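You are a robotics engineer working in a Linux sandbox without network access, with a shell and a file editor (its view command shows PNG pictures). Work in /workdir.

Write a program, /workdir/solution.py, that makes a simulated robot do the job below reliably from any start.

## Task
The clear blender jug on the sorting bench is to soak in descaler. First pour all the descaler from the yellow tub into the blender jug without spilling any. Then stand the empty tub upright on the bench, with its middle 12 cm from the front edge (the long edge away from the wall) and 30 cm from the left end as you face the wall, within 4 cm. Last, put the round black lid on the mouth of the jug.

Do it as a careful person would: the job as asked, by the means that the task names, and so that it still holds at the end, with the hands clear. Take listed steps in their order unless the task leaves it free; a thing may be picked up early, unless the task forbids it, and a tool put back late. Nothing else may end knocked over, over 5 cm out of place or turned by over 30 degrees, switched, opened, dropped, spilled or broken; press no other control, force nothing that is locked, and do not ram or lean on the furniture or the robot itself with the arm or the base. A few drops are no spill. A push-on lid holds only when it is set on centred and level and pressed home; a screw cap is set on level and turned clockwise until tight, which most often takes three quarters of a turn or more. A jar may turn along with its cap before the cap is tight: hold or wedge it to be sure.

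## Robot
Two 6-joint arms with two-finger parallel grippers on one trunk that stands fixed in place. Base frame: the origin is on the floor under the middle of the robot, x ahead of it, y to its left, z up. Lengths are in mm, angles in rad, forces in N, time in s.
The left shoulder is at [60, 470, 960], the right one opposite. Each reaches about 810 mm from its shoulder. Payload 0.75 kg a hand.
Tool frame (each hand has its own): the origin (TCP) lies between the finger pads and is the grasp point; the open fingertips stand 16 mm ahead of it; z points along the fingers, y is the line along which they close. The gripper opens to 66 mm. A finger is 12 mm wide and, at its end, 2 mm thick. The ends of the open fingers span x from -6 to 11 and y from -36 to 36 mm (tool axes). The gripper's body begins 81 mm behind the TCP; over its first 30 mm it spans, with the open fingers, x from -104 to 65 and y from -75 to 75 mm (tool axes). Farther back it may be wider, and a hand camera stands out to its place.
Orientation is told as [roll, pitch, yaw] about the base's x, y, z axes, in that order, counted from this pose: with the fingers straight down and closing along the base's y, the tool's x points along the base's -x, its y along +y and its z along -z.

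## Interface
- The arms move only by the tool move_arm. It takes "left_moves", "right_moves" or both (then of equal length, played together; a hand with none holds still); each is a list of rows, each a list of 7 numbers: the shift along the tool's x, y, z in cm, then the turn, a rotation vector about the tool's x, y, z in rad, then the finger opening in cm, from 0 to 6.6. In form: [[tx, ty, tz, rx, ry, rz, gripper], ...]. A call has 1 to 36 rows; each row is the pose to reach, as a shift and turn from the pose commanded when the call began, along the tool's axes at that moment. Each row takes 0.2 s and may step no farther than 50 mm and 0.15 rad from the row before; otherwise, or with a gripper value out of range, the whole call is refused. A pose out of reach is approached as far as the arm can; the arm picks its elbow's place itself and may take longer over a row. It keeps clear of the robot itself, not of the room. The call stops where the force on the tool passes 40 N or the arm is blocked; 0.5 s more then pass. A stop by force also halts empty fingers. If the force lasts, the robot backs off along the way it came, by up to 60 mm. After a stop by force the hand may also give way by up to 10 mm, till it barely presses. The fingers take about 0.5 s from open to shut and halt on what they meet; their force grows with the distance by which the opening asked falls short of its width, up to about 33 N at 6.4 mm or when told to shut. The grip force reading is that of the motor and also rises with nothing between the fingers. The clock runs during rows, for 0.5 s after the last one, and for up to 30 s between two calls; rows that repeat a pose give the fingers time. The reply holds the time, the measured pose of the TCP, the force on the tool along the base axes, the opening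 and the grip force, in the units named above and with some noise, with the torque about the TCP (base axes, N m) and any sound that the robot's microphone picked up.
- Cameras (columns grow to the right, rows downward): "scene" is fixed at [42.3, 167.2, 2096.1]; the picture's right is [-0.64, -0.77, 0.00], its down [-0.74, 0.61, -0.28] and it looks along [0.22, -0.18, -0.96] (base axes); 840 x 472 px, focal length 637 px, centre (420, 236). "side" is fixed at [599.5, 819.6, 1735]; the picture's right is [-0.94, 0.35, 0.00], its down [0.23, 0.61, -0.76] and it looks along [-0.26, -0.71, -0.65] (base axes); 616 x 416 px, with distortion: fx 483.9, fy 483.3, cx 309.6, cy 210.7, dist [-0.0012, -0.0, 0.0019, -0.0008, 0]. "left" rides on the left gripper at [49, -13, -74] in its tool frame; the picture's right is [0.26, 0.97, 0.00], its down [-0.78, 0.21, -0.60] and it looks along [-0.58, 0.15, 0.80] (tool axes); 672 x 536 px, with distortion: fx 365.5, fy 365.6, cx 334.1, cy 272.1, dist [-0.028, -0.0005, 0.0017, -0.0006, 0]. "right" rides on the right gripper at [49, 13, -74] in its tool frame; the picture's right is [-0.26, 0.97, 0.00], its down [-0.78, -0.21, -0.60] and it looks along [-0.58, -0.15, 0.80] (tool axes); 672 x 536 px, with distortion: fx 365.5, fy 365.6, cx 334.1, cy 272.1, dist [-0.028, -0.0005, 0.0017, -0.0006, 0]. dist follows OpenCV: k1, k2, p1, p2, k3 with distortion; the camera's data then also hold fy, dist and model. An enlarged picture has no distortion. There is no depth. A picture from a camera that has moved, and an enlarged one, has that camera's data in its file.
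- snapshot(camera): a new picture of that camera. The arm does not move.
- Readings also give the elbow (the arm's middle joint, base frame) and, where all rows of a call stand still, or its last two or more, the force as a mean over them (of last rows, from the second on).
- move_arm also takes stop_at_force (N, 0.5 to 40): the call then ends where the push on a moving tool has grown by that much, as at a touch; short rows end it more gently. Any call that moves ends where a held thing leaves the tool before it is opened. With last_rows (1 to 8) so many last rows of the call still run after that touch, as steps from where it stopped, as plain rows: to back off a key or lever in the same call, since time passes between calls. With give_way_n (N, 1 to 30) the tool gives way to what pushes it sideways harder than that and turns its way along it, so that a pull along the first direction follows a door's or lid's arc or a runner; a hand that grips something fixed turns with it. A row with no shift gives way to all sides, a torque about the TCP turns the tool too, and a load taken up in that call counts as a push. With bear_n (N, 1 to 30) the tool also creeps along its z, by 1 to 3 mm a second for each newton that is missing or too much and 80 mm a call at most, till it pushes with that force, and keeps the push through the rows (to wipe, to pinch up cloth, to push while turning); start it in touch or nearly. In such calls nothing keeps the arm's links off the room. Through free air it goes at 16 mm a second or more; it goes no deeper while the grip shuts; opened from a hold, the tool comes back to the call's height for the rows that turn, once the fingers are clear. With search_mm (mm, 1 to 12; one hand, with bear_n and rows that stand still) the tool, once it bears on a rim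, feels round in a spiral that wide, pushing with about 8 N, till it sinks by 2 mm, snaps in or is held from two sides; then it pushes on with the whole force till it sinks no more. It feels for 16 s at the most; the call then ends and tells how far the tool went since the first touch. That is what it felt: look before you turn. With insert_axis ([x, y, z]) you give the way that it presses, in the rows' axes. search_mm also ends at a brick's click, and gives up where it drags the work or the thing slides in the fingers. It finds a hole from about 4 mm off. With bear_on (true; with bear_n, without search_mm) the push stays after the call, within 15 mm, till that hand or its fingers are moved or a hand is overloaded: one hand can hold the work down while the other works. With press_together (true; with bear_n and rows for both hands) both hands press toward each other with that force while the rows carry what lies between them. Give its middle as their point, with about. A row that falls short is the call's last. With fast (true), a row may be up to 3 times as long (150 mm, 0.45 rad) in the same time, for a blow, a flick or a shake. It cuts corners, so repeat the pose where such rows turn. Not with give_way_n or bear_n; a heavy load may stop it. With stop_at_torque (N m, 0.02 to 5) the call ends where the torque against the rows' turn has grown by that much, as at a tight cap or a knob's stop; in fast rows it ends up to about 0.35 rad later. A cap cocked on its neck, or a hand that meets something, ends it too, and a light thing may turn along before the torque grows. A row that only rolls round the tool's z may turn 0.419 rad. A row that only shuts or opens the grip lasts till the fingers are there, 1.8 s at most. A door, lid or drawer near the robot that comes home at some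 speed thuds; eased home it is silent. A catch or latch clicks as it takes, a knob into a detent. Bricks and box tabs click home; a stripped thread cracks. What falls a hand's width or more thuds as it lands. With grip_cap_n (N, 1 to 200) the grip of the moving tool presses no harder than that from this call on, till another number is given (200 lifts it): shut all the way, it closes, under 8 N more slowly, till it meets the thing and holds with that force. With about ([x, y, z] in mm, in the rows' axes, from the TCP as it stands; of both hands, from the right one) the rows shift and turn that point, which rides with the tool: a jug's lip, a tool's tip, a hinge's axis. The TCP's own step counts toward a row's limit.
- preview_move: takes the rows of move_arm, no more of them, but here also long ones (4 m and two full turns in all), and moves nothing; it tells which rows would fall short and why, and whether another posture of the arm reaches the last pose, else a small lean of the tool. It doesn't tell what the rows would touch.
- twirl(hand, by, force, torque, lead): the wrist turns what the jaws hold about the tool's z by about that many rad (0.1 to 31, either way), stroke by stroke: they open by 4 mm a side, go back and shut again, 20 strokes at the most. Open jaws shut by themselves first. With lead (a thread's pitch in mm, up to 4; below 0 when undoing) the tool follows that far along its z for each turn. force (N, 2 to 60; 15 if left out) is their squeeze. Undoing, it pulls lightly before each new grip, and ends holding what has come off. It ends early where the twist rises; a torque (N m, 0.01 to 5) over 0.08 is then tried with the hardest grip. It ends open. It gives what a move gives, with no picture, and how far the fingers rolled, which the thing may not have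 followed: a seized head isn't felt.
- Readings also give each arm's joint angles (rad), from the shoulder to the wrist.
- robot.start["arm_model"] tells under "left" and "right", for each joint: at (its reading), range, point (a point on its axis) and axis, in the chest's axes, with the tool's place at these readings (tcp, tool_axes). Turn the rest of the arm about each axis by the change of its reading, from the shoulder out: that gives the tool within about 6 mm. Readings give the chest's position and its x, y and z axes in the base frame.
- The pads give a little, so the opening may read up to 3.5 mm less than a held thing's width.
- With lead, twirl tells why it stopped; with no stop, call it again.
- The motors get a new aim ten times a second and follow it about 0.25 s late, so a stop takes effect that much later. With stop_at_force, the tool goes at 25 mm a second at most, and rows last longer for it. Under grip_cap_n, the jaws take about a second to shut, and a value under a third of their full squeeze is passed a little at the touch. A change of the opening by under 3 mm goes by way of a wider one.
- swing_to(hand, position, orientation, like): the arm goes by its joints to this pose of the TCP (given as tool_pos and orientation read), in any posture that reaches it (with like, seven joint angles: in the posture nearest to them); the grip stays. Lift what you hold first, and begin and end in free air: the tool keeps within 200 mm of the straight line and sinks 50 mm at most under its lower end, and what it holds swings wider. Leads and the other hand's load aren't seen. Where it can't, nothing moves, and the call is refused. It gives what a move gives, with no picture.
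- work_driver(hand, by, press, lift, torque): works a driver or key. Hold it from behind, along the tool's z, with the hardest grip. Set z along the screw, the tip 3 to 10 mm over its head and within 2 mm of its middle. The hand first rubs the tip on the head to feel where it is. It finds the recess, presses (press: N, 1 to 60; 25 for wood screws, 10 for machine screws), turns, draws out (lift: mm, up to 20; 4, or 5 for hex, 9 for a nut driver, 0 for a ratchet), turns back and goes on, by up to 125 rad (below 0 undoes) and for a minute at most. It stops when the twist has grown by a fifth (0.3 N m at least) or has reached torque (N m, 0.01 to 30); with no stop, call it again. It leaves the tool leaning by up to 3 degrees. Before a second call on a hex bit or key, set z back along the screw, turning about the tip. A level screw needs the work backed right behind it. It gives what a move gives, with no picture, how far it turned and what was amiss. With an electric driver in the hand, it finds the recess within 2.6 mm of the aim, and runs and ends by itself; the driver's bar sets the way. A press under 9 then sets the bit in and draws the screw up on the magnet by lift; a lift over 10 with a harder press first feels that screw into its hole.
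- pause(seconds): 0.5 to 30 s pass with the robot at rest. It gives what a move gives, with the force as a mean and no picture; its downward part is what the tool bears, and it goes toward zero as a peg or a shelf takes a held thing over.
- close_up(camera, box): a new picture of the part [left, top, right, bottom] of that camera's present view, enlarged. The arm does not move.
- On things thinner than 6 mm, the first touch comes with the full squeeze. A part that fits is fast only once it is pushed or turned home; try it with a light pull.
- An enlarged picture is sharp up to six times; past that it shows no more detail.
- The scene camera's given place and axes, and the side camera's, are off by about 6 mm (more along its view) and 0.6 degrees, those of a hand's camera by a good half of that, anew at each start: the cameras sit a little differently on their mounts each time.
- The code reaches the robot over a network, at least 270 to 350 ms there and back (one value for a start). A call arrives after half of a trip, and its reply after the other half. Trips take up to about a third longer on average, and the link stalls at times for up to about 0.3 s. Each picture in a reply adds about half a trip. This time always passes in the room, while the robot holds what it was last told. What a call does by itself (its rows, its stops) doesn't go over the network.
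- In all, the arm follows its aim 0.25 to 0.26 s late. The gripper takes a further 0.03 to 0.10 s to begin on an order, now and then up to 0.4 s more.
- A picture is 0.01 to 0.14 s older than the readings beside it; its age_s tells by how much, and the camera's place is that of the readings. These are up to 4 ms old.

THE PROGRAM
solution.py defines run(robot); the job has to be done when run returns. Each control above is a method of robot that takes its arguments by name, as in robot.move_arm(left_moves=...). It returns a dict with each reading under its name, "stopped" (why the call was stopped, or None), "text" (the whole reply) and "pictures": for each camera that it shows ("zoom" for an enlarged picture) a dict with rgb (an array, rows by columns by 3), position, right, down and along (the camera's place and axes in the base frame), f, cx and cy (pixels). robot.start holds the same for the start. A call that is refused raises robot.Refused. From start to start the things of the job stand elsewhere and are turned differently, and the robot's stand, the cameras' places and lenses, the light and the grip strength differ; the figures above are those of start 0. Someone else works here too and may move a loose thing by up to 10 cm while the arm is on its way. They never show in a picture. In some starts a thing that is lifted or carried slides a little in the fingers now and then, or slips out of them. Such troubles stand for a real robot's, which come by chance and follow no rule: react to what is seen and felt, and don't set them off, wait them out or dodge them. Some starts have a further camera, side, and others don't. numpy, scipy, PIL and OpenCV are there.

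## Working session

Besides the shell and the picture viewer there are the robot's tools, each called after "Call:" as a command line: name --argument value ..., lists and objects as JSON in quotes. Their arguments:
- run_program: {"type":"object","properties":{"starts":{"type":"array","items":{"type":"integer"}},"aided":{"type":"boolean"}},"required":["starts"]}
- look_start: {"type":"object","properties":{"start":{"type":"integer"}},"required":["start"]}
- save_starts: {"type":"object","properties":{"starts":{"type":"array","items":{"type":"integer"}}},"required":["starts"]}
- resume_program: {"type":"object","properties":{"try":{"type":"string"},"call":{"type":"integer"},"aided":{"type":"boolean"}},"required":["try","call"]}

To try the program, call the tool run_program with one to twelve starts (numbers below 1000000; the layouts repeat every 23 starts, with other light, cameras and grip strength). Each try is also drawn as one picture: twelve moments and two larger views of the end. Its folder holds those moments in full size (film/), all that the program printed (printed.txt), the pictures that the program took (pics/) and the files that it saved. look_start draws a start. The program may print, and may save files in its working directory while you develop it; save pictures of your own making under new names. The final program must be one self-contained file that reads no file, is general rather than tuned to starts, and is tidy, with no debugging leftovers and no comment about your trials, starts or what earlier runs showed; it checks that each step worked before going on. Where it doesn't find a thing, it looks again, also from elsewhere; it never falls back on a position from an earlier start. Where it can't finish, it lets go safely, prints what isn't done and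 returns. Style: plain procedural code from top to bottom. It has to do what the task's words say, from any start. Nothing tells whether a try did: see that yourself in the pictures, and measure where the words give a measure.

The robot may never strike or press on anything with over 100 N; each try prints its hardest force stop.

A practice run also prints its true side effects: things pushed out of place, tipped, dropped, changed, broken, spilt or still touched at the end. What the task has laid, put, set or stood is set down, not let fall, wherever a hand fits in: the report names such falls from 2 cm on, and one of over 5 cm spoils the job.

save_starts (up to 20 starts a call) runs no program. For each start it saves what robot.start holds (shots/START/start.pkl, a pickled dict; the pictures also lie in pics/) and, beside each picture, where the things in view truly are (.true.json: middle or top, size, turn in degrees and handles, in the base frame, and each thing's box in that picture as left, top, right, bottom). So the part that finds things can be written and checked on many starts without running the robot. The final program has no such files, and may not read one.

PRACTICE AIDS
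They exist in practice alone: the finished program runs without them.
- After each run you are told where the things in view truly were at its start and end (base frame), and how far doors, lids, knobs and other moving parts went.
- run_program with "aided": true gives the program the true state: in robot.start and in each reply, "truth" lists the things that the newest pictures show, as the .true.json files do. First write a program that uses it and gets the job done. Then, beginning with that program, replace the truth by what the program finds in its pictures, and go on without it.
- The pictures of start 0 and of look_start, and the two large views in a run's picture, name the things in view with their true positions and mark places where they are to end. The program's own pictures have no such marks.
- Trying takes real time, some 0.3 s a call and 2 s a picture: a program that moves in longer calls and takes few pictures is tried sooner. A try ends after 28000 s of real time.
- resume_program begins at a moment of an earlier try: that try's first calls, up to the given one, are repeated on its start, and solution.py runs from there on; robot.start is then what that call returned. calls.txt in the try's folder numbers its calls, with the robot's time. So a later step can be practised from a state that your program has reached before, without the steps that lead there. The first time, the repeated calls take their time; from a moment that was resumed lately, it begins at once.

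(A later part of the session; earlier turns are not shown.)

```bash
cd /workdir; cat src/a_geom.py src/b_see.py
```

```text
"""Pour the descaler from the yellow tub into the blender jug, stand the tub on its spot, put the lid on the jug.

Lengths are in mm and angles in rad. A pose is a pair (position, rotation matrix); a thing's own frame has its
origin in the middle of its underside. The bench's frame has x toward the wall and y to the left.
"""
from functools import cache
from itertools import product

import cv2
import numpy as np
from scipy import ndimage
from scipy.spatial.transform import Rotation, Slerp

UP = np.array([0., 0., 1.])
HANDS = ('left', 'right')
THINGS, LOOSE = ('tub', 'bench', 'jug', 'lid', 'scale'), ('tub', 'jug', 'lid')
ORIGIN = np.zeros(3), np.eye(3)
EXACT = 1e-3
YAWS = np.radians(np.arange(0, 360, 10))

BENCH_Z = 860.
BENCH_HALF = np.array([250., 370.])
TUB_SPOT = np.array([-BENCH_HALF[0] + 120, BENCH_HALF[1] - 300, 0.])
BOARD_BOX = ((155, -195, 280), (260, 175, 530))
SCALE_BOXES = (((-140, -120, 12), (115, 120, 65)), ((-62, -128, 65), (100, 128, 105)),
               ((100, -20, 65), (135, 20, 165)), ((100, -92, 165), (140, 92, 260)))
TUB_HALF, TUB_HEIGHT, TUB_CORNER, TUB_WALL = np.array([65., 50.]), 80., 9., 2.7
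TUB_BOX = np.r_[-TUB_HALF, 0], np.r_[TUB_HALF, TUB_HEIGHT]
JUG_RADIUS, JUG_HEIGHT, JUG_CONE = 70., 205., (28.5, 32.)
JUG_HANDLE = np.array([[80, 0, 182], [95, 0, 180], [107, 0, 165], [106, 0, 135], [104, 0, 105], [90, 0, 87], [75, 0, 80.]])
LID_RADIUS, LID_HEIGHT, LID_SKIRT, LID_FLANGE, KNOB_RADIUS = 74., 39., 12., 27., 25.
BOXES = [('robot', (-300, -610, 700), (180, 610, 833)), ('robot', (-300, -220, 833), (0, 220, 1700)),
         ('bench', np.r_[-BENCH_HALF, -800], np.r_[BENCH_HALF, 0]), ('wall', (250, -600, -800), (450, 600, 2000)),
         ('wall', *BOARD_BOX), ('jug', (55, -10, 70), (120, 10, 192)), ('tub', *TUB_BOX),
         *[('scale', *box) for box in SCALE_BOXES]]
CYLINDERS = [('jug', JUG_RADIUS, JUG_HEIGHT), ('lid', LID_RADIUS, LID_FLANGE), ('lid', KNOB_RADIUS, LID_HEIGHT)]

SHOULDER = {'left': np.array([60., 470., 960.]), 'right': np.array([60., -470., 960.])}
JOINT_LOW = np.array([-2.96, -1.81, 0.035, -2.96, 0.1, -2.96])
JOINT_HIGH = np.array([2.96, 1.22, 2.5, 2.96, 2.19, 2.96])
JOINT_LAG = np.array([0, .006, .0075, .004, .005, 0])
SHOULDER_LAG, SHOULDER_DROOP = np.outer([2.2e-5, 6e-5], [0, 1, 0, 0, 0, 0])
UPPER_ARM, FOREARM, HAND_LENGTH = np.array([60., 0., 300.]), 300., 200.
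HOME = np.array([0, -.337, 1.585, 0, 1.901, 0])
# The slack that is left as the wrist gets farther from the shoulder: a stretched arm reads its friction as a large force.
REACH, REACH_SLACK = (500, 545, 575, 600, 700), (.75, .3, .11, 0, -1)
FINGER_BALLS = np.array([[4.5, 1.5, 11, 5.5], [0, 4, 0, 6], [7, 4, 0, 6], [-3, 7, -14, 8], [8, 7, -14, 8], [-7, 11, -32, 11],
                         [9, 11, -32, 11], [-15, 11, -54, 13], [16, 11, -50, 13], [0, 11, -70, 20]])
FINGER_EDGES = np.array([[[16.5, 17.6, -21.7], [9, 2.8, 14.3]], [[9, -.9, 14.3], [-.1, -.9, 14.3]],
                         [[-.1, -.9, 14.3], [-13.1, 2.7, -21.7]]])
CAMERA, OVER_FINGERS = np.array([49., 0., -74.]), np.array([-.29, 0., .957])
WIDTH = {'tub': TUB_WALL, 'lid': 2 * KNOB_RADIUS}
OPEN = {'tub': 40., 'lid': 66.}
MIDDLE = {'tub': TUB_HEIGHT / 2, 'lid': LID_HEIGHT / 2}
APPROACH, LIFT = 80., 30.


class Trouble(Exception):
    """A step did not work out."""


# ---------------------------------------------------------------- geometry

def turn(axis, angle):
    """Rotation matrices about the x (0), y (1) or z (2) axis."""
    angle = np.asarray(angle, float)
    i, j = (axis + 1) % 3, (axis + 2) % 3
    R = np.zeros(angle.shape + (3, 3))
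    R[..., axis, axis] = 1
    R[..., i, i] = R[..., j, j] = np.cos(angle)
    R[..., j, i] = np.sin(angle)
    R[..., i, j] = -np.sin(angle)
    return R


def rotation(vectors):
    vectors = np.asarray(vectors, float)
    return Rotation.from_rotvec(vectors.reshape(-1, 3)).as_matrix().reshape(vectors.shape + (3,))


def unit(v):
    return v / (np.linalg.norm(v, axis=-1, keepdims=True) + 1e-12)


def compose(a, b):
    """The pose b, given in the frame of pose a, in the frame that a is given in."""
    return a[0] + np.einsum('...ij,...j->...i', a[1], b[0]), a[1] @ b[1]


def inverse(pose):
    R = np.swapaxes(pose[1], -1, -2)
    return -np.einsum('...ij,...j->...i', R, pose[0]), R


def place(pose, points):
    """Points of a pose's frame in the outer frame."""
    return pose[0][..., None, :] + points @ np.swapaxes(pose[1], -1, -2)


def shifted(pose, by):
    return pose[0] + by, pose[1]


def turned(pose, R):
    """The pose turned about its own axes."""
    return pose[0], pose[1] @ R


def middle_of(name, pose):
    return pose[0] + MIDDLE[name] * pose[1][:, 2]


def on_bench(xy, yaw=0.):
    return np.array([xy[0], xy[1], BENCH_Z]), turn(2, yaw)


def tilt_of(R):
    return np.arccos(np.clip(R[..., 2, 2], -1, 1))


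def levelling(R, keep=0.):
    """The rotation that brings the z axis of R back to within the angle keep of upright."""
    return rotation(unit(np.cross(R[..., 2], UP)) * np.maximum(tilt_of(R) - keep, 0)[..., None])


def box_corners(low, high):
    return np.array([[x, y, z] for x in (low[0], high[0]) for y in (low[1], high[1]) for z in (low[2], high[2])], float)


def ring(half_x, half_y, corner, step=.8):
    """Points along a level rectangle with rounded corners, and their outward normals."""
    a = np.linspace(0, np.pi / 2, 25)
    arcs = [np.c_[sx * (half_x - corner) + corner * np.cos(a + k * np.pi / 2),
                  sy * (half_y - corner) + corner * np.sin(a + k * np.pi / 2)]
            for k, (sx, sy) in enumerate(((1, 1), (-1, 1), (-1, -1), (1, -1)))]
    line = np.concatenate(arcs + [arcs[0][:1]])
    length = np.r_[0, np.cumsum(np.linalg.norm(np.diff(line, axis=0), axis=1))]
    s = np.linspace(0, length[-1], int(length[-1] / step), endpoint=False)
    points = np.c_[np.interp(s, length, line[:, 0]), np.interp(s, length, line[:, 1]), 0 * s]
    return points, np.cross(unit(np.roll(points, -1, 0) - np.roll(points, 1, 0)), UP)


# ---------------------------------------------------------------- the arms' kinematics and shape

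def forward(hand, q):
    """The tool's pose, the elbow and the wrist at the joint angles q."""
    waist = turn(2, q[..., 0])
    fore = waist @ turn(1, q[..., 1] + q[..., 2])
    elbow = SHOULDER[hand] + waist @ turn(1, q[..., 1]) @ UPPER_ARM
    wrist = elbow + FOREARM * fore[..., 2]
    R = fore @ turn(2, q[..., 3]) @ turn(1, q[..., 4]) @ turn(2, q[..., 5])
    return (wrist + HAND_LENGTH * R[..., 2], R), elbow, wrist


def solve(hand, pose):
    """Joint angles for a tool pose, and the slack: the way left to a joint's limit or the end of the reach."""
    w = pose[0] - HAND_LENGTH * pose[1][..., 2] - SHOULDER[hand]
    out, reach = np.hypot(w[..., 0], w[..., 1]), np.linalg.norm(w, axis=-1)
    upper, crank = np.linalg.norm(UPPER_ARM), np.arctan2(UPPER_ARM[0], UPPER_ARM[2])
    bend = np.arccos(np.clip((reach ** 2 - upper ** 2 - FOREARM ** 2) / (2 * upper * FOREARM), -1, 1))
    q0 = np.arctan2(w[..., 1], w[..., 0])
    q1 = np.arctan2(out, w[..., 2]) - np.arctan2(FOREARM * np.sin(bend), upper + FOREARM * np.cos(bend)) - crank
    M = np.swapaxes(turn(2, q0) @ turn(1, q1 + bend + crank), -1, -2) @ pose[1]
    q = np.stack([q0, q1, bend + crank, np.arctan2(M[..., 1, 2], M[..., 0, 2]), tilt_of(M),
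                  np.arctan2(M[..., 2, 1], -M[..., 2, 0])], -1)
    return q, np.minimum(np.minimum(q - JOINT_LOW, JOINT_HIGH - q).min(-1), np.interp(reach, REACH, REACH_SLACK))


def trailing(hand, q, sides):
    """How far the joints trail their command: friction holds each back by the side it moves to, and a long arm droops."""
    out = np.linalg.norm((forward(hand, q)[2] - SHOULDER[hand])[..., :2], axis=-1)[..., None]
    return sides * (JOINT_LAG + out * SHOULDER_LAG) - (out - 160) * SHOULDER_DROOP


def finger_balls(opening):
    """Balls (x, y, z, radius) round the fingers, in the tool's frame."""
    finger = FINGER_BALLS + [0, opening / 2, 0, 0]
    return np.r_[finger, finger * [1, -1, 1, 1]]


def palm_balls(hand):
    rail = [[x, y, -88, 18] for x in (-14, 10) for y in (-60, -30, 0, 30, 60)]
    body = [[-88, 0, -105, 32], [-48, 0, -112, 22], [0, 0, -120, 34], [0, 0, -160, 34], [0, 0, -200, 34]]
    camera = [[53, 14 if hand == 'right' else -14, -80, 16]]
    return np.array(rail + body + camera, float)


def hand_balls(hand, opening):
    return np.r_[palm_balls(hand), finger_balls(opening)]


def arm_balls(hand, q, tool_balls):
    """Centres and radii of balls round the arm and round the given balls of the tool's frame."""
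    tool, elbow, wrist = forward(hand, q)
    fore = wrist[..., None, :] + np.linspace(.125, 1, 8)[:, None] * (elbow - wrist)[..., None, :]
    upper = SHOULDER[hand] + np.linspace(.2, .8, 4)[:, None] * (elbow - SHOULDER[hand])[..., None, :]
    radii = np.r_[tool_balls[:, 3], 42, 50, [30] * 5, 45, [38] * 4]
    return np.concatenate([place(tool, tool_balls[:, :3]), fore, upper], -2), radii


# ---------------------------------------------------------------- pictures

def project(pic, points):
    d = points - np.array(pic['position'])
    depth = np.maximum(d @ pic['along'], 1e-3)
    x, y = d @ pic['right'] / depth, d @ pic['down'] / depth
    if pic.get('dist') is not None:
        k1, k2, p1, p2, k3 = pic['dist']
        r2 = np.minimum(x * x + y * y, 4)
        gain = 1 + k1 * r2 + k2 * r2 ** 2 + k3 * r2 ** 3
        x, y = x * gain + 2 * p1 * x * y + p2 * (r2 + 2 * x * x), y * gain + p1 * (r2 + 2 * y * y) + 2 * p2 * x * y
    return np.stack([pic['cx'] + pic['f'] * x, pic['cy'] + pic.get('fy', pic['f']) * y], -1)


def carried(pic, pose):
    """The picture with its camera, given in the frame of a pose, in the outer frame."""
    axes = {axis: pose[1] @ pic[axis] for axis in ('right', 'down', 'along')}
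    return dict(pic, position=pose[0] + pose[1] @ pic['position'], **axes)


def sample(image, uv):
    """The image's values at the pixel places uv; not a number outside it."""
    if image.ndim == 3:
        return np.stack([sample(image[..., k], uv) for k in range(image.shape[2])], -1)
    return ndimage.map_coordinates(image, [uv[..., 1] - .5, uv[..., 0] - .5], order=1, cval=np.nan)


def smooth(pic, sigma=.7):
    return cv2.GaussianBlur(pic['rgb'].astype(np.float32), (0, 0), sigma)


def yellowness(rgb):
    low, high = np.minimum(rgb[..., 0], rgb[..., 1]), np.maximum(rgb[..., 0], rgb[..., 1])
    return (2 * low - high - rgb[..., 2]) / (low + 12)


def tones(rgb):
    """Log brightness, redness and lack of blue: the last two hardly change with light and shade."""
    log = np.log(rgb + 5)
    return np.stack([log.mean(-1), log[..., 0] - log[..., 1], log[..., 1] - log[..., 2]], -1)


def hidden(eye, points, balls):
    """Which points lie behind one of the balls (centres, radii)."""
    ray, to_ball = points - eye, balls[0] - eye
    along, square = unit(ray) @ to_ball.T, (to_ball ** 2).sum(1)
    ahead = (along > 0) & (along < np.linalg.norm(ray, axis=-1)[..., None]) & (square > balls[1] ** 2)
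    return (ahead & (square - along ** 2 < balls[1] ** 2)).any(-1)


def silhouette(pic, pose, boxes, shape, to_pixels):
    """A mask of the boxes as they fall on the bench's plane, seen from the camera."""
    eye, mask = np.array(pic['position']), np.zeros(shape, np.uint8)
    for box in boxes:
        ray = place(pose, box_corners(*box)) - eye
        corners = to_pixels(eye + ray * (BENCH_Z - eye[2]) / ray[:, 2:])
        cv2.fillConvexPoly(mask, cv2.convexHull(np.round(corners).astype(np.int32)), 1)
    return mask > 0


# ---------------------------------------------------------------- fitting a thing's outline to a picture

def prism_outline(eye, edge, bottom, top, rounding, taper=0.):
    """Outline points of an upright prism seen from eye, with the direction that leads out of the outline.

    Its bottom and top edges are rounded by the two radii in rounding, and its bottom edge is drawn in by taper.
    """
    (points, out), low, high = edge, bottom + rounding[0], top - rounding[1]
    facing = np.sum((eye - points) * out, 1) > 0
    lower, upper = facing != (eye[2] < low), facing != (eye[2] > high)
    X = [(points - (rounding[0] + taper) * out + low * UP)[lower], (points - rounding[1] * out + high * UP)[upper]]
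    along, away = [np.cross(UP, out[lower]), np.cross(UP, out[upper])], [out[lower] - UP, out[upper] + UP]
    heights = np.arange(low + .5, high, .5)[:, None]
    for i in np.nonzero(facing != np.roll(facing, 1))[0]:
        X.append((points[i] + points[i - 1]) / 2 - taper * (high - heights) / (high - low) * out[i] + heights * UP)
        along.append(UP + 0 * heights)
        away.append(out[i] + 0 * heights)
    radii = np.concatenate([np.full((len(part), 1), radius) for part, radius in zip(X, [*rounding] + [0] * len(X))])
    X, along, away = np.concatenate(X), np.concatenate(along), np.concatenate(away)
    normal = unit(np.cross(along, X - eye))
    normal *= np.sign(np.sum(normal * away, 1))[:, None]
    return X + radii * normal, normal


def tub_outline(eye):
    return prism_outline(eye, ring(*TUB_HALF, TUB_CORNER), 0, TUB_HEIGHT, (8, 0))


def lid_outline(eye):
    """The edges of the lid's flange and skirt and, from near by, of its knob, whose foot merges with its mirror image."""
    def steepness(X):
        return np.arctan2(eye[2] - X[:, 2], np.sum((eye - X) * unit(X * (1 - UP)), 1))

    flange = prism_outline(eye, ring(*[LID_RADIUS] * 3), LID_SKIRT, LID_FLANGE, (0, 8), 2.5)
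    skirt = prism_outline(eye, ring(*[LID_RADIUS - 14] * 3), 0, LID_SKIRT, (0, 0))
    knob = prism_outline(eye, ring(*[KNOB_RADIUS] * 3, .4), LID_FLANGE + 2.5, LID_HEIGHT, (0, 3.5), 1)
    behind_knob = hidden(eye, flange[0], (LID_FLANGE * UP[None], np.array([KNOB_RADIUS + 2])))
    shown = np.r_[~behind_knob & ((flange[0][:, 2] > LID_SKIRT) | (steepness(flange[0]) > .75)),
                  (skirt[0][:, 2] == 0) & (steepness(skirt[0]) < .75),
                  ((knob[0][:, 2] > LID_FLANGE + 2.5) | (unit(knob[0] * (1 - UP)) @ unit(eye) < .55)) & (eye[2] < 500)]
    return np.r_[flange[0], skirt[0], knob[0]][shown], np.r_[flange[1], skirt[1], knob[1]][shown]


def rim_outline(eye):
    """The part of the jug's rim that is not seen against the jug's own wall."""
    points, out = ring(*[JUG_RADIUS] * 3)
    points = points + JUG_HEIGHT * UP
    clear = np.sum(unit(eye - points) * out, 1) < .05
    return points[clear], out[clear]


def cone_outline(eye):
    points, out = ring(*[JUG_CONE[0]] * 3)
    return points + JUG_CONE[1] * UP, out


def finger_outline(eye, opening):
    """The edges of the fingers that stand out in the hand's own camera."""
    X, normals = [], []
    for mirror in ([1, 1, 1], [1, -1, 1]):
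        middle = np.array([0, opening / 2 + 5, -15]) * mirror
        for start, end in (FINGER_EDGES + [0, opening / 2, 0]) * mirror:
            X.append(np.linspace(start, end, 40)[3:-3])
            normal = unit(np.cross(end - start, X[-1] - eye))
            normals.append(normal * np.sign(np.sum((X[-1] - middle) * normal, 1))[:, None])
    return np.concatenate(X), np.concatenate(normals)


def yellow_step(inside, outside):
    """How much a change of colour looks like the edge of the tub, which pales where it is seen at a slant."""
    drop = yellowness(inside) - yellowness(outside)
    return np.where(yellowness(inside) > .15, np.minimum(drop, .6), 0) * 5


def dark_step(inside, outside):
    """How much a change of colour looks like the edge of a black thing."""
    change = tones(outside) - tones(inside)
    light = np.maximum(change[..., 0], -.5 * change[..., 0])
    colourless = np.linalg.norm(tones(inside)[..., 1:], axis=-1) < .45
    return (1.5 * light + 3 * np.linalg.norm(change[..., 1:], axis=-1)) * colourless


def glass_step(inside, outside):
    """How much a change of colour looks like the edge of greyish glass."""
    change = tones(outside) - tones(inside)
    return 12 * (change[..., 1] + change[..., 2])


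def steel_step(inside, outside):
    return 2 * (tones(inside) - tones(outside))[..., 0]


# For each feature: its outline, the look of its edge, and how much of the outline a good fit must have on edges.
FEATURES = {'tub': (tub_outline, yellow_step, .55), 'lid': (lid_outline, dark_step, .5),
            'cone': (cone_outline, steel_step, .7), 'rim': (rim_outline, glass_step, .55)}


def outline_in_view(pic, pose, outline, balls):
    """Evenly spread outline points that the picture can show, in the thing's frame, and their normals in the picture."""
    X, normal = outline(pose[1].T @ (pic['position'] - pose[0]))
    uv = project(pic, place(pose, X))
    across = project(pic, place(pose, X + .1 * normal)) - uv
    size = np.array(pic['rgb'].shape[1::-1])
    shown = np.sort(np.unique(uv // 6 @ [1, size[0]], return_index=True)[1])
    shown = shown[(uv[shown] > 6).all(1) & (uv[shown] < size - 6).all(1)]
    shown = shown[~hidden(pic['position'], place(pose, X[shown]), balls)]
    return X[shown], unit(across[shown])


def moved(pose, pivot, change):
    """The pose shifted by change[:3] and turned by change[3:6] about its point pivot."""
    R = rotation(change[..., 3:6]) @ pose[1]
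    return pose[0] + change[..., :3] + pose[1] @ pivot - R @ pivot, R


def fit(pic, pose, outline, step, balls, shift, lean):
    """Fit an outline to the picture's edges, near a pose that is known to about shift (mm) and lean (rad).

    Returns the pose and the share of the visible outline that lies on an edge of the right kind.
    """
    def pixels(X, change):
        grown = X + change[..., None, 6:] * (X - pivot * UP)
        return project(pic, place(moved(pose, pivot, change), grown))

    spread = np.r_[np.broadcast_to(shift, 3), np.broadcast_to(lean, 3), pic.get('size_doubt', EXACT / 10)]
    X, across = outline_in_view(pic, pose, outline, balls)
    if len(X) < 15:
        return pose, 0.
    pivot = X.mean(0)
    pixel = np.linalg.norm(place(pose, X) - pic['position'], axis=1).mean() / pic['f']
    rgb, rng = smooth(pic), np.random.default_rng(0)

    # A random search, narrowing round the best tries, brings the outline close to the edges.
    change, scatter = np.zeros(7), np.diag(spread ** 2)
    for gap in np.maximum(spread[:2].max() * np.array([.4, .3, .2, .12, .08]) / pixel, 2):
        X, across = outline_in_view(pic, moved(pose, pivot, change), outline, balls)
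        if len(X) < 15:
            return pose, 0.
        X, across = X[::1 + len(X) // 80], across[::1 + len(X) // 80]
        tries = rng.multivariate_normal(change, scatter, 1000)
        uv, blurred = pixels(X, tries), smooth(pic, gap / 2)
        score = np.tanh(np.nan_to_num(step(sample(blurred, uv - gap * across), sample(blurred, uv + gap * across))))
        best = tries[np.argsort(.003 * ((tries / spread) ** 2).sum(1) - score.mean(1))[:25]]
        change, scatter = best[:8].mean(0), np.cov(best.T) + np.diag((.04 * spread) ** 2)

    # Least squares on the nearest edges then settles it.
    for window in (max(3 / pixel, 3), max(1.5 / pixel, 3), 3):
        X, across = outline_in_view(pic, moved(pose, pivot, change), outline, balls)
        if len(X) < 15:
            return pose, 0.
        uv, offsets = pixels(X, change), np.arange(-window - 2, window + 2.1, .25)
        colours = sample(rgb, uv[:, None] + offsets[:, None] * across[:, None])
        strength = np.nan_to_num(step(colours[:, :-16], colours[:, 16:]))
        slope = np.nan_to_num(np.linalg.norm(colours[:, 4:-12] - colours[:, 12:-4], axis=-1))
        edge = (np.maximum(strength, 0) * slope).argmax(1)
        found = strength[np.arange(len(X)), edge] > .3
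        target = uv + offsets[8 + edge][:, None] * across
        width = max(1.5, window / 2, .5 / pixel)
        for _ in range(4):
            miss = np.sum((pixels(X, change + np.r_[np.zeros((1, 7)), 1e-4 * np.eye(7)]) - target) * across, -1)
            jacobian = (miss[1:] - miss[0]) / 1e-4
            weighted = jacobian * found / (1 + (miss[0] / width) ** 2) ** 2 / (2 * width) ** 2
            change = change - np.linalg.solve(weighted @ jacobian.T + np.diag(spread ** -2),
                                              weighted @ miss[0] + change / spread ** 2)
    return moved(pose, pivot, change), float(np.mean(found & (np.abs(miss[0]) < max(2, 1 / pixel))))


def match(pic, feature, pose, balls, shift, lean=EXACT, widen=False):
    """The pose in which a feature shows near the given one, or None. After a poor fit, a better one is sought farther off."""
    outline, step, merit = FEATURES[feature]
    best = None
    for wider in (1, 1.4, 2, 3.5)[:4 if widen else 3]:
        found, quality = fit(pic, pose, outline, step, balls, np.multiply(shift, wider), np.multiply(lean, wider))
        if quality - .08 * (wider - 1) > merit:
            best, merit = found, quality - .08 * (wider - 1)
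        if merit > .75:
            break
    return best


def shows_liquid(pic, tub, balls):
    """Whether enough of the tub's floor is in view and looks grey, as it does through the descaler."""
    eye = place(inverse(tub), pic['position'][None])[0]
    floor = np.array([[x, y, TUB_WALL] for x in range(-55, 56, 5) for y in range(-40, 41, 5)])
    at_rim = floor + (eye - floor) * (TUB_HEIGHT - TUB_WALL) / (eye[2] - TUB_WALL)
    floor = place(tub, floor[(np.abs(at_rim[:, :2]) < TUB_HALF - 10).all(1)])
    floor = floor[~hidden(pic['position'], floor, balls)]
    return len(floor) > 40 and np.median(yellowness(sample(smooth(pic), project(pic, floor)))) < .3


def share_in_view(eye, feature, pose, balls):
    points = place(pose, FEATURES[feature][0](pose[1].T @ (eye - pose[0]))[0])
    return 1 - hidden(eye, points, balls).mean()


# ---------------------------------------------------------------- finding things in a picture of the whole bench

def plan_view(pic, frame, half, cell):
    """The picture laid on a level plane: its colours, and where each cell lies. Rows run along the frame's x."""
    x, y = np.meshgrid(np.arange(-half[0], half[0] + 1, cell), np.arange(-half[1], half[1] + 1, cell), indexing='ij')
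    points = frame[0] + np.stack([x, y, 0 * x], -1) @ frame[1].T
    return sample(smooth(pic), project(pic, points)), points


def disc_mean(values, inner, outer, cell):
    """The mean of the known values in a ring round each cell; not a number where few are known."""
    r = np.hypot(*np.mgrid[-outer:outer + 1:cell, -outer:outer + 1:cell])
    kernel = ((r >= inner) & (r <= outer)).astype(np.float64)
    total, count = (cv2.filter2D(v, -1, kernel / kernel.sum(), borderType=cv2.BORDER_CONSTANT)
                    for v in (np.nan_to_num(values).astype(np.float64), np.isfinite(values).astype(np.float64)))
    return np.where(count > .3, total / np.maximum(count, .3), np.nan)


def best_cells(score, least, margin=0):
    """The cells of the highest peaks of a score, best first; they lie at least margin cells from its border."""
    score = np.nan_to_num(score, nan=-np.inf)
    peaks = np.argwhere((score == ndimage.maximum_filter(score, 15)) & (score > least))
    peaks = [tuple(cell) for cell in peaks if (cell >= margin).all() and (cell + margin < score.shape).all()]
    return sorted(peaks, key=lambda cell: -score[cell])[:3]


def find_tub(pic):
    """The upright tub's rough pose: the yellow patch that best matches its outline."""
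    frame, half, cell = on_bench((550, 0)), (450, 700), 4
    rgb, points = plan_view(pic, frame, half, cell)
    yellow = np.nan_to_num(yellowness(rgb))
    labels, count = ndimage.label(cv2.dilate((yellow > max(.25, .55 * np.sort(yellow, None)[-100])).astype(np.uint8), None))
    eye, box = np.array(pic['position']), (np.r_[2 - TUB_HALF, 0], np.r_[TUB_HALF - 2, TUB_HEIGHT])
    best, tub = .6, None
    for label in np.nonzero(np.bincount(labels.ravel())[1:] > 100)[0] + 1:
        patch = np.zeros(labels.shape, np.uint8)
        cv2.fillConvexPoly(patch, cv2.convexHull(np.argwhere(labels == label)[:, ::-1].astype(np.int32)), 1)
        patch = cv2.erode(patch, None) > 0
        ray = points[patch].mean(0) - eye
        middle = eye + ray * (BENCH_Z + .55 * TUB_HEIGHT - eye[2]) / ray[2]
        for yaw in np.radians(np.arange(0, 180, 4)):
            pose = on_bench(middle, yaw)
            mask = silhouette(pic, pose, [box], patch.shape, lambda p: ((p - points[0, 0]) / cell)[:, 1::-1])
            overlap = (mask & patch).sum() / (mask | patch).sum()
            if overlap > best:
                best, tub = overlap, pose
    return tub


def wood_tone(pic, near):
    """The bench's tones, from the warm-coloured surroundings of a point on it."""
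    rgb, points = plan_view(pic, on_bench(near), (170, 170), 4)
    tone = tones(rgb)[(np.linalg.norm(points - near, axis=-1) > 90) & (yellowness(rgb) < .3)]
    warmth = tone[:, 1] + tone[:, 2]
    low, high = np.percentile(warmth, [35, 75])
    return np.median(tone[(warmth >= low) & (warmth <= high)], 0)


def woodness(rgb, wood):
    off = tones(rgb) - wood
    off[..., 0] = np.maximum(off[..., 0] - .15, -.3 * off[..., 0])
    return np.exp(-((off / [.25, .06, .14]) ** 2).sum(-1) / 2)


def wood_edge(rgb, wood):
    """For each row, the share of its cells where the wood of the rows before it ends."""
    rgb = ndimage.uniform_filter1d(np.nan_to_num(rgb), 15, axis=1)
    tone = tones(rgb)
    change = np.linalg.norm((np.roll(tone, -1, 0) - np.roll(tone, 1, 0)) * [1, 3, 3], axis=-1)
    return (change / (change + .08) * np.roll(woodness(rgb, wood), 3, 0) * np.roll(rgb[..., 0] > 0, -2, 0)).mean(1)


def find_bench(pic, wood):
    """The bench top's pose: the rectangle of its size that holds the most wood, set on its front and side edges."""
    best, bench = .1, None
    for yaw in np.radians(np.arange(-81, 82, 3)):
        frame = on_bench((550, 0), yaw)
        rgb, points = plan_view(pic, frame, BENCH_HALF + 450, 10)
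        score = ndimage.uniform_filter(np.nan_to_num(woodness(rgb, wood) - .3), np.round(BENCH_HALF / 5), mode='constant')
        if score.max() > best:
            best, bench = score.max(), (points[best_cells(score, 0)[0]], frame[1])
    if bench is None:
        return None
    best, rough, slack = .4, bench, 90
    bench = None
    for yaw in np.radians(np.arange(-5, 5.1, .5)):
        frame = rough[0], rough[1] @ turn(2, yaw)
        rgb, _ = plan_view(pic, frame, BENCH_HALF + slack, 2)
        lengthwise, crosswise = rgb[:, slack // 2:-slack // 2], rgb[slack // 2:-slack // 2].swapaxes(0, 1)
        depth = wood_edge(lengthwise[::-1], wood)[::-1][:slack + 1] + .3 * wood_edge(lengthwise, wood)[-slack - 1:]
        width = wood_edge(crosswise[::-1], wood)[::-1][:slack + 1] + wood_edge(crosswise, wood)[-slack - 1:]
        if depth[3:-3].max() + width[3:-3].max() > best:
            best = depth[3:-3].max() + width[3:-3].max()
            bench = compose(frame, (np.r_[depth[3:-3].argmax(), width[3:-3].argmax(), 0] * 2. - (slack - 6) * (1 - UP),
                                    np.eye(3)))
    return bench


def bench_view(pic, bench, height, balls):
    """A plan view over the bench at a height, with what the arms and the breaker board hide marked as unknown."""
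    rgb, points = plan_view(pic, shifted(bench, height * UP), BENCH_HALF, 4)
    eye = np.array(pic['position'])
    grow = (BENCH_Z + height - eye[2]) / (BENCH_Z - eye[2])
    board = silhouette(pic, bench, [BOARD_BOX], rgb.shape[:2],
                       lambda p: ((eye + (p - eye) * grow - points[0, 0]) @ bench[1] / 4)[:, 1::-1])
    rgb[board | hidden(eye, points, balls)] = np.nan
    return rgb, points


def likely_jugs(pic, bench, balls):
    """Rough places of the jug, the likeliest first: its bright steel cone shows in a dark ring."""
    rgb, points = bench_view(pic, bench, JUG_CONE[1], balls)
    light = tones(rgb)[..., 0]
    around = disc_mean(light, 34, 48, 4)
    uneven = np.sqrt(np.maximum(disc_mean(light ** 2, 34, 48, 4) - around ** 2, 0))
    score = np.minimum(disc_mean(light, 0, 16, 4), disc_mean(light, 16, 24, 4)) - around - uneven
    return [on_bench(points[cell]) for cell in best_cells(score, .15, 6)]


def handle_yaw(pic, jug):
    """The way the jug's black handle points."""
    yaws, light = np.radians(np.arange(0, 360, 3)), tones(smooth(pic))[..., 0]
    beside = [sample(light, project(pic, place((jug[0], turn(2, yaws + by)), JUG_HANDLE))) for by in (0, -.25, .25)]
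    return yaws[np.nan_to_num(np.minimum(beside[1], beside[2]) - beside[0] * 1.3).mean(1).argmax()]


def likely_lids(pic, bench, wood, balls):
    """Rough places of the lid, the likeliest first: a dark, colourless disc with wood round it."""
    rgb, points = bench_view(pic, bench, 20, balls)
    off = tones(rgb) - wood
    black = np.clip(-(off[..., 1] + off[..., 2]) / (.5 * wood[1:].sum()), 0, 1) * np.clip(-off[..., 0] / .4, 0, 1)
    inside = np.minimum(disc_mean(black, 0, 40, 4), disc_mean(black, 40, 68, 4))
    return [on_bench(points[cell]) for cell in best_cells(inside - disc_mean(black, 80, 100, 4), .25, 4)]


def find_scale(pic, bench, wood, balls, things):
    """The scale's pose: its outline covers the part of the bench where neither wood nor another thing shows."""
    rgb, points = bench_view(pic, bench, 0, balls)
    value = np.nan_to_num(.5 - woodness(rgb, wood))
    for thing in things:
        value[np.linalg.norm(points - thing[0], axis=-1) < 90] = 0
    poses = [compose(bench, (np.array([x, y, 0.]), np.eye(3))) for x in range(-180, 111, 6) for y in range(-300, 301, 6)]
    totals = [value[silhouette(pic, pose, SCALE_BOXES, value.shape,
                               lambda p: ((p - points[0, 0]) @ bench[1] / 4)[:, 1::-1])].sum() for pose in poses]
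    return poses[np.argmax(totals)] if max(totals) > 500 else None
```

```bash
cd /workdir; cat src/c_plan.py
```

```text
# ---------------------------------------------------------------- keeping clear of things

def box_gap(points, pose, low, high):
    """How far the points are outside a box that is given in a pose's frame."""
    beyond = np.abs((points - pose[0]) @ pose[1] - np.add(low, high) / 2) - np.subtract(high, low) / 2
    return np.linalg.norm(np.maximum(beyond, 0), axis=-1) + np.minimum(beyond.max(-1), 0)


def cylinder_gap(points, pose, radius, height):
    d = points - pose[0]
    out, over = np.hypot(d[..., 0], d[..., 1]) - radius, d[..., 2] - height
    return np.hypot(np.maximum(out, 0), np.maximum(over, 0)) + np.minimum(np.maximum(out, over), 0)


def room_gap(points, world, ignore=()):
    """How far the points are from the nearest known thing in the room."""
    frames = dict(world, robot=ORIGIN, wall=world.get('bench'))
    return np.min([gap(points, frames[name], *size) for gap, shapes in ((box_gap, BOXES), (cylinder_gap, CYLINDERS))
                   for name, *size in shapes if frames.get(name) and name not in ignore], 0)


def clearance(hand, q, tool_balls, world, ignore=()):
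    """The least gap between an arm at the joint angles q and the room or the other arm."""
    centres, radii = arm_balls(hand, q, tool_balls)
    other, other_radii = world[HANDS[hand == 'left']]
    square = (centres ** 2).sum(-1)[..., None] - 2 * centres @ other.T + (other ** 2).sum(-1)
    to_other = (np.sqrt(np.maximum(square, 0)) - other_radii - 25).min(-1)
    return (np.minimum(room_gap(centres, world, ignore), to_other) - radii).min(-1)


def with_arms_home(world):
    return dict(world, **{hand: arm_balls(hand, HOME, hand_balls(hand, OPEN['lid'])) for hand in HANDS})


def load_balls(name, hold):
    """Balls that make up the tub or the lid, in the frame of the tool that holds it in the pose hold."""
    if name == 'tub':
        radius = 12
        edge = ring(*(TUB_HALF - 10), 0, 22)[0]
        centres = np.concatenate([edge + z * UP for z in (10, 40, 70)])
    else:
        radius = 13
        centres = ring(*[LID_RADIUS - 12] * 3, 20)[0] + 13 * UP
    return np.c_[place(hold, centres), np.full(len(centres), radius)]


def with_load(balls, name, pose):
    """The balls, and more that cover the tub or the lid in a pose."""
    load = load_balls(name, pose)
    return np.r_[balls[0], load[:, :3], [middle_of(name, pose)]], np.r_[balls[1], load[:, 3] + 10, 50]


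def jug_share(world, balls):
    """How much of the jug's cone or rim the scene camera sees past the balls."""
    return max(share_in_view(world['eye'], part, world['jug'], balls) for part in ('cone', 'rim'))


def jug_share_past(hand, name, grip, pose, world):
    """The same past an arm that holds the tub or the lid in a pose."""
    centres, radii = arm_balls(hand, solve(hand, compose(pose, grip))[0], hand_balls(hand, WIDTH[name]))
    return jug_share(world, with_load((centres, radii + 15), name, pose))


def ease(hand, poses, tool_balls, world, ignore=()):
    """Joint angles for tool poses, and how comfortable each is: 1 is roomy, under 0 cannot be done."""
    q, slack = solve(hand, poses)
    rating = np.minimum(slack / .3, 1)
    able = rating > 0
    if able.any():
        rating[able] = np.minimum(rating[able], clearance(hand, q[able], tool_balls, world, ignore) / 40)
    return q, rating


def laden_balls(hand, name, grip):
    return np.r_[hand_balls(hand, WIDTH[name]), load_balls(name, inverse(grip))]


def bent_paths(hand, start, goal, bends, hold):
    """Tool poses along the line between two sets of joint angles, bent by a shift and a yaw at three points."""
    t = np.linspace(0, 1, 41)[:, None]
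    p, R = forward(hand, start + t * (goal - start))[0]
    if hold is not None:
        tilts = tilt_of(R @ hold[1])
        R = levelling(R @ hold[1], np.maximum(tilts[0] * (1 - 2 * t[:, 0]), tilts[-1] * (2 * t[:, 0] - 1))) @ R
    bend = np.c_[7 * t * (1 - t) ** 5, 16 * t ** 2 * (1 - t) ** 2, 7 * t ** 5 * (1 - t)] * [2, 1, 2] @ bends
    return p + bend[..., :3], turn(2, bend[..., 3] / 300) @ R


def route(hand, start, goal, tool_balls, world, ignore=(), hold=None):
    """Tool poses from the joint angles start to goal, clear of the room, or None. A held thing is kept level."""
    ends = np.array([start, goal])
    end_gap, end_slack = clearance(hand, ends, tool_balls, world, ignore), solve(hand, forward(hand, ends)[0])[1]
    rng, mean, spread = np.random.default_rng(0), np.zeros((3, 4)), np.full((3, 4), 60.)
    best = np.inf, np.zeros((3, 4)), None
    for attempt in range(14):
        bends = np.r_[[best[1]], rng.normal(mean, spread, (59, 3, 4))]
        p, R = bent_paths(hand, start, goal, bends, hold)
        q, slack = solve(hand, (p, R))
        jumps = np.abs(np.diff(q, axis=1)).max(-1)
        gone = np.c_[np.zeros(len(p)), np.cumsum(np.linalg.norm(np.diff(p, axis=1), axis=-1) + 100 * jumps, 1)]
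        wanted = np.minimum(45, np.minimum(end_gap[0] + .1 * gone, end_gap[1] + .1 * (gone[:, -1:] - gone)))
        short = np.maximum(wanted - clearance(hand, q, tool_balls, world, ignore), 0) / (np.maximum(wanted, 0) / 3 + 3)
        strain = np.maximum(min(.12, end_slack.min()) - slack, 0) / .06
        worst = np.maximum(np.maximum(short, strain).max(1), jumps.max(1) / .35 * (jumps.max(1) > .35))
        cost = gone[:, -1] + 400 * worst + 800 * (short + strain).mean(1)
        order = cost.argsort()
        best = worst[order[0]], bends[order[0]], (p[order[0]], R[order[0]])
        if best[0] < .3 and (attempt > 2 or order[0] == attempt == 0):
            break
        mean, spread = bends[order[:6]].mean(0), .5 * spread + .5 * bends[order[:6]].std(0) + 2
    return best[2] if best[0] < 1 else None


def laden_route(hand, name, grip, start, goal, world):
    """Tool poses that take a held thing from one pose to another, or None."""
    (first, _), (last, slack) = (solve(hand, compose(pose, grip)) for pose in (start, goal))
    return route(hand, first, last, laden_balls(hand, name, grip), world, (name,), inverse(grip)) if slack > 0 else None


# ---------------------------------------------------------------- choosing grips

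def leaning_tool(heading, lean, side):
    """A tool that leans from straight down toward a heading; its fingers close across that heading."""
    return turn(2, heading) @ turn(1, np.pi - lean) @ turn(2, np.pi * side)


def backed_off(tool, by):
    """The tool's pose on its way in to a grip, this far short of it."""
    return shifted(tool, by * unit(.25 * UP - tool[1][..., 2]))


def clears_tub(frame, grip, half, out):
    """Whether the hand stays off the tub on its way in to a grip on the wall at x = out of a frame in the tub."""
    way_in = compose(inverse(frame), backed_off(grip, np.arange(0, 41, 5.)[:, None]))
    walls = [((-out, y - TUB_WALL / 2, 0), (out, y + TUB_WALL / 2, TUB_HEIGHT)) for y in np.array([-1, 1]) * (half - TUB_WALL / 2)]
    return all((box_gap(place(way_in, balls[:, :3] * [1, 0, 1]), ORIGIN, *wall) - balls[:, 3]).min() > least
               for balls, least in ((palm_balls('left'), 6), (FINGER_BALLS, 4)) for wall in walls)


@cache
def tub_grips():
    """Tool poses in the tub's frame that pinch one wall, as near its middle as the hand's shape allows."""
    grips = []
    for wall in (0, 1):
        frame, (out, half) = (np.zeros(3), turn(2, wall * np.pi / 2)), np.roll(TUB_HALF, wall)
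        for lean in np.radians([0, 15, 25, 35, 42, 49, 55]):
            for way, side in ((1, 0), (1, 1), (-1, 0), (-1, 1))[:4 if lean else 2]:
                tries = [compose(frame, (np.array([out - TUB_WALL / 2, way * ahead, TUB_HEIGHT - 12]),
                                         leaning_tool(way * np.pi / 2, lean, side))) for ahead in range(0, 21, 2)]
                grips += [grip for grip in tries if clears_tub(frame, grip, half, out)][:1]
    return grips


def lid_grips():
    """Tool poses in the lid's frame that pinch the knob with the fingertips just over the flange."""
    grips = []
    for lean, side in product(np.radians(np.arange(15, 66, 5)), (0, 1)):
        R = leaning_tool(0., lean, side)
        pad = R @ [4.5, 0, 10]
        lowest = (R @ [[0, 9], [0, 0], [16, 16]])[2].min()
        grips.append((np.array([-pad[0], -pad[1], LID_FLANGE + 3 - lowest]), R))
    return grips


def hands_and_grips(name):
    return [(hand, grip) for hand in HANDS for grip in (tub_grips() if name == 'tub' else lid_grips())]


def turned_about(spots, yaws):
    """Level poses on each of the spots with each of the yaws."""
    return np.repeat(spots, len(yaws), 0), np.tile(turn(2, yaws), (len(spots), 1, 1))


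def one_of(poses, index):
    return poses[0][index], poses[1][index]


def grip_ease(hand, name, poses, grip, world):
    """How comfortable it is to come in to a grip, to lift, and to leave, for each of a thing's poses."""
    tool = compose(poses, grip)
    places = [backed_off(tool, by)[0] for by in (0, APPROACH / 2, APPROACH)] + [tool[0] + LIFT * UP]
    q, slack = solve(hand, (np.array(places), tool[1]))
    rating = np.where(np.abs(q - q[0]).max((0, 2)) < 1, np.minimum(slack.min(0) / .3, 1), -1)
    able = rating > .1
    if able.any():
        balls, support = hand_balls(hand, OPEN[name]), 'jug' if poses[0][0, 2] > BENCH_Z + 100 else 'bench'
        rating[able] = np.min([rating[able], clearance(hand, q[:, able], balls, world, (name, support)).min(0) / 40,
                               clearance(hand, q[0, able], palm_balls(hand), world, (name,)) / 25], 0)
    return rating


def best_way_round(hand, name, grip, world):
    """Of the poses in which a thing looks the same, the one that suits a grip best, as (ease, pose)."""
    spot, R = world[name]
    poses = turned_about([spot], np.arctan2(R[1, 0], R[0, 0]) + (YAWS[::len(YAWS) // 2] if name == 'tub' else YAWS))
    rating = grip_ease(hand, name, poses, grip, world)
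    return rating.max(), one_of(poses, rating.argmax())


def look_pose(hand, name, pose, grip, world):
    """A tool pose near the way in to a grip from which the hand's camera sees all of a thing, clear of the fingers."""
    pitch, away = (grid.ravel() for grid in np.meshgrid(np.radians([0, -15, 15, -30, 30]), [285, 245, 205]))
    R, way_in = pose[1] @ grip[1] @ turn(1, pitch), backed_off(compose(pose, grip), APPROACH)
    ray = R @ OVER_FINGERS
    poses = middle_of(name, pose) - away[:, None] * ray - R @ CAMERA, R
    q, rating = ease(hand, poses, hand_balls(hand, OPEN[name]), world)
    way = np.abs(q - solve(hand, way_in)[0]).max(1)
    merit = np.minimum(rating, .6) + np.interp(-ray[:, 2], (0, .7, .9, 1), (0, .7, .7, .5)) + away / 1000 - .3 * way
    return one_of(poses, np.where(rating > .2, merit, -np.inf).argmax()) if rating.max() > .2 else way_in


def standing_room(name, poses, world):
    """How much room a thing has round it in each of the poses: 1 is enough."""
    body = load_balls(name, ORIGIN)
    return np.minimum((room_gap(place(poses, body[:, :3]), world, (name, 'bench')) - body[:, 3]).min(-1) / 20, 1)


def best_rest(hand, name, grip, spots, costs, world):
    """The best pose in which to set a held thing down on one of the spots, as (ease less the spot's cost, pose)."""
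    poses = turned_about(spots, YAWS)
    rating = standing_room(name, poses, world)
    able = rating > .1
    if able.any():
        rating[able] = np.minimum(rating[able], grip_ease(hand, name, one_of(poses, able), grip, world))
    rating = np.where(rating > .1, rating * (1 - np.repeat(costs, len(YAWS))), -1)
    return rating.max(), one_of(poses, rating.argmax())


def rest_on_spot(hand, grip, world):
    """The best pose for the held tub on its spot or a little off it, as (ease, pose)."""
    best = -1, None
    for off in (0, 11, 22):
        spots = place(world['bench'], TUB_SPOT + off * turn(2, np.arange(8 if off else 1) * np.pi / 4)[:, :, 0])
        if best[0] < 1 - off / 32:
            best = max(best, best_rest(hand, 'tub', grip, spots, [off / 32] * len(spots), world), key=lambda rest: rest[0])
    return best


def bench_spots(world):
    return place(world['bench'], np.array([[x, y, 0.] for x in range(-160, 161, 40) for y in range(-260, 221, 40)]))


def seat_of(jug):
    return jug[0] + (JUG_HEIGHT - LID_SKIRT) * UP


def rest_on_jug(hand, grip, world):
    """The best pose for the held lid on the jug, as (ease, pose); the scene camera should see its edge."""
    poses = turned_about([seat_of(world['jug'])], YAWS)
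    rating = grip_ease(hand, 'lid', poses, grip, world)
    edge = ring(*[LID_RADIUS] * 3, 15)[0] + poses[0][0] + 18 * UP
    for k in np.nonzero(rating > .1)[0]:
        balls = arm_balls(hand, solve(hand, compose(one_of(poses, k), grip))[0], hand_balls(hand, WIDTH['lid']))
        rating[k] *= np.interp(hidden(world['eye'], edge, (balls[0], balls[1] + 8)).mean(), [.3, .6, .8], [1, .8, .3])
    return rating.max(), one_of(poses, rating.argmax())


POUR_TILTS, DRAINED = np.radians([15, 30, 45, 60, 75, 90, 104]), np.radians(98)
DRY_STAGES, WET_STAGES = np.radians([33, 43]), np.radians([55, 66, 82, 104, 104])


def tipped(foot, aside, spout, heading, tilt):
    """The tub tilted toward its direction spout, which faces heading, with that corner edge over a jug's foot.

    The first of the liquid also runs down the outside, so at that time the edge's lower end is over the mouth as well.
    """
    degrees = np.degrees(tilt)
    lip = np.r_[np.sign([np.cos(spout), np.sin(spout)]) * (TUB_HALF - 3), TUB_HEIGHT]
    ahead = np.interp(degrees, [0, 30, 45, 60, 75, 90, 105], [-20, 5, 17, 18, -2, -6, -6])
    over = np.interp(degrees, [0, 30, 45, 60, 75, 90, 105], [130, 112, 92, 72, 55, 39, 35])
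    R = turn(2, heading) @ turn(1, tilt) @ turn(2, -spout)
    offset = np.stack(np.broadcast_arrays(ahead, aside, JUG_HEIGHT + over), -1)
    return compose((foot, turn(2, heading)), (offset, np.eye(3)))[0] - R @ lip, R


def pour_pose(world, way, tilt):
    """The tub's pose at a tilt; a way to pour is (how far aside of the jug's middle, spout, a heading for each tilt)."""
    aside, spout, headings = way
    return tipped(world['jug'][0], aside, spout, np.interp(tilt, POUR_TILTS, headings), tilt)


def best_headings(q, rating):
    """Of the tables of joint angles and ease by tilt and heading, the easiest smooth run of headings: (ease, headings)."""
    best, came_from = rating[0], []
    for k in range(1, len(POUR_TILTS)):
        options = np.array([np.where(np.abs(np.roll(q[k - 1], by, 0) - q[k]).max(1) < .7,
                                     np.minimum(np.roll(best, by), rating[k]) - .02 * abs(by), -1) for by in (-1, 0, 1)])
        best = options.max(0)
        came_from.append(options.argmax(0) - 1)
    path = [best.argmax()]
    for step in came_from[::-1]:
        path.insert(0, path[0] - step[path[0] % len(YAWS)])
    return best.max(), YAWS[1] * np.array(path)


def best_pour(hand, grip, world, start=None):
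    """The best way to pour with a grip, over a corner away from the fingers and with the jug in sight: (ease, way).

    If the tub's present pose is given as start, there is also a clear route from there.
    """
    held_wall = np.sign(grip[1][:2, 1] @ grip[0][:2]) * grip[1][:2, 1]
    corners = [corner for corner in ((1, 1), (-1, 1), (-1, -1), (1, -1)) if np.dot(corner, held_wall) < 0]
    best = -1, None
    for aside, angle, corner in product((0, -22, 22), np.radians([45, 22, 68]), corners):
        worth = (.7 if aside else 1) * (1 if abs(angle - np.pi / 4) < .1 else .95)
        spout = np.arctan2(corner[1] * np.sin(angle), corner[0] * np.cos(angle))
        poses = compose(tipped(world['jug'][0], aside, spout, YAWS, POUR_TILTS[:, None]), grip)
        if worth * min(solve(hand, poses)[1].max(1).min() / .3, 1) <= max(best[0], .05):
            continue
        rating, headings = best_headings(*ease(hand, poses, hand_balls(hand, WIDTH['tub']), world, ('tub',)))
        way = aside, spout, headings
        share = jug_share_past(hand, 'tub', grip, pour_pose(world, way, DRY_STAGES[0]), world)
        worth *= np.interp(share, (.25, .5), (.75, 1))
        first = pour_pose(world, way, POUR_TILTS[0])
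        if rating * worth > best[0] and (start is None or laden_route(hand, 'tub', grip, start, first, world)):
            best = rating * worth, way
    return best


# A use is (ease, hand, grip, the pose that the thing is first carried to).

def pouring_uses(world):
    uses = []
    for hand, grip in hands_and_grips('tub'):
        rating, way = best_pour(hand, grip, world)
        if rating > .15:
            rating = min(rating, .45 + .55 * max(rest_on_spot(hand, grip, world)[0], 0))
            uses.append((rating, hand, grip, pour_pose(world, way, POUR_TILTS[0])))
    return uses


def resting_uses(grips, rest):
    """The uses of (hand, grip) pairs that end in the pose which rest(hand, grip) gives."""
    rests = [(*rest(hand, grip), hand, grip) for hand, grip in grips]
    return [(rating, hand, grip, shifted(pose, LIFT * UP)) for rating, pose, hand, grip in rests if rating > .15]


def standing_uses(world):
    return resting_uses(hands_and_grips('tub'), lambda hand, grip: rest_on_spot(hand, grip, world))


def covering_uses(world):
    return resting_uses(hands_and_grips('lid'), lambda hand, grip: rest_on_jug(hand, grip, world))


def regrip_places(name, uses, world):
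    """Poses on the bench in which a thing can be gripped anew for one of the uses, and how well."""
    spots = bench_spots(world)
    poses = turned_about(spots, YAWS)
    room, later = standing_room(name, poses, world), np.zeros(len(poses[0]))
    for rating, hand, grip, _ in sorted(uses, key=lambda use: -use[0])[:10]:
        able = (room > .5) & (later < rating)
        if able.any():
            later[able] = np.clip(grip_ease(hand, name, one_of(poses, able), grip, world), later[able], rating)
    later = later.reshape(len(spots), 2 if name == 'tub' else len(YAWS), -1)
    later = np.minimum(np.broadcast_to(later.max(1, keepdims=True), later.shape).ravel(), room)
    later -= np.linalg.norm(poses[0] - world[name][0], axis=1) / 2000
    return one_of(poses, later > .2), later[later > .2]


def rest_for_regrip(hand, name, grip, places, world):
    """The best of the places for a new grip to set a held thing down on, as (ease, pose)."""
    poses, later = places
    if not len(later):
        return -1, None
    rating = np.minimum(grip_ease(hand, name, poses, grip, world), later)
    return rating.max(), one_of(poses, rating.argmax())


def detour_uses(name, uses, world):
    """The uses that take a thing to a place on the bench where it can be gripped anew for one of the given uses."""
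    places = regrip_places(name, uses, world)
    firsts = sorted(hands_and_grips(name), key=lambda first: -best_way_round(first[0], name, first[1], world)[0])
    return resting_uses(firsts[:8], lambda hand, grip: rest_for_regrip(hand, name, grip, places, world))


def choose(name, uses, world, failed):
    """The use that is best all the way from where the thing is, as (ease, hand, grip, its pose now, its next pose).

    A grip counts for less if it is like one of the failed ones, which are given as (thing, hand, tool's axes).
    """
    plans = []
    for rating, hand, grip, goal in uses:
        first, pose = best_way_round(hand, name, grip, world)
        alike = sum(np.sum(axes * (pose[1] @ grip[1])) > 2.8 for *what, axes in failed if what == [name, hand])
        if min(first, rating) > .15:
            plans.append(((.7 * min(first, rating) + .15 * (first + rating)) * .8 ** alike ** 2, hand, grip, pose, goal))
    for plan in sorted(plans, key=lambda plan: -plan[0])[:12]:
        _, hand, grip, pose, goal = plan
        if laden_route(hand, name, grip, shifted(pose, LIFT * UP), goal, world):
            return plan
    return None
```

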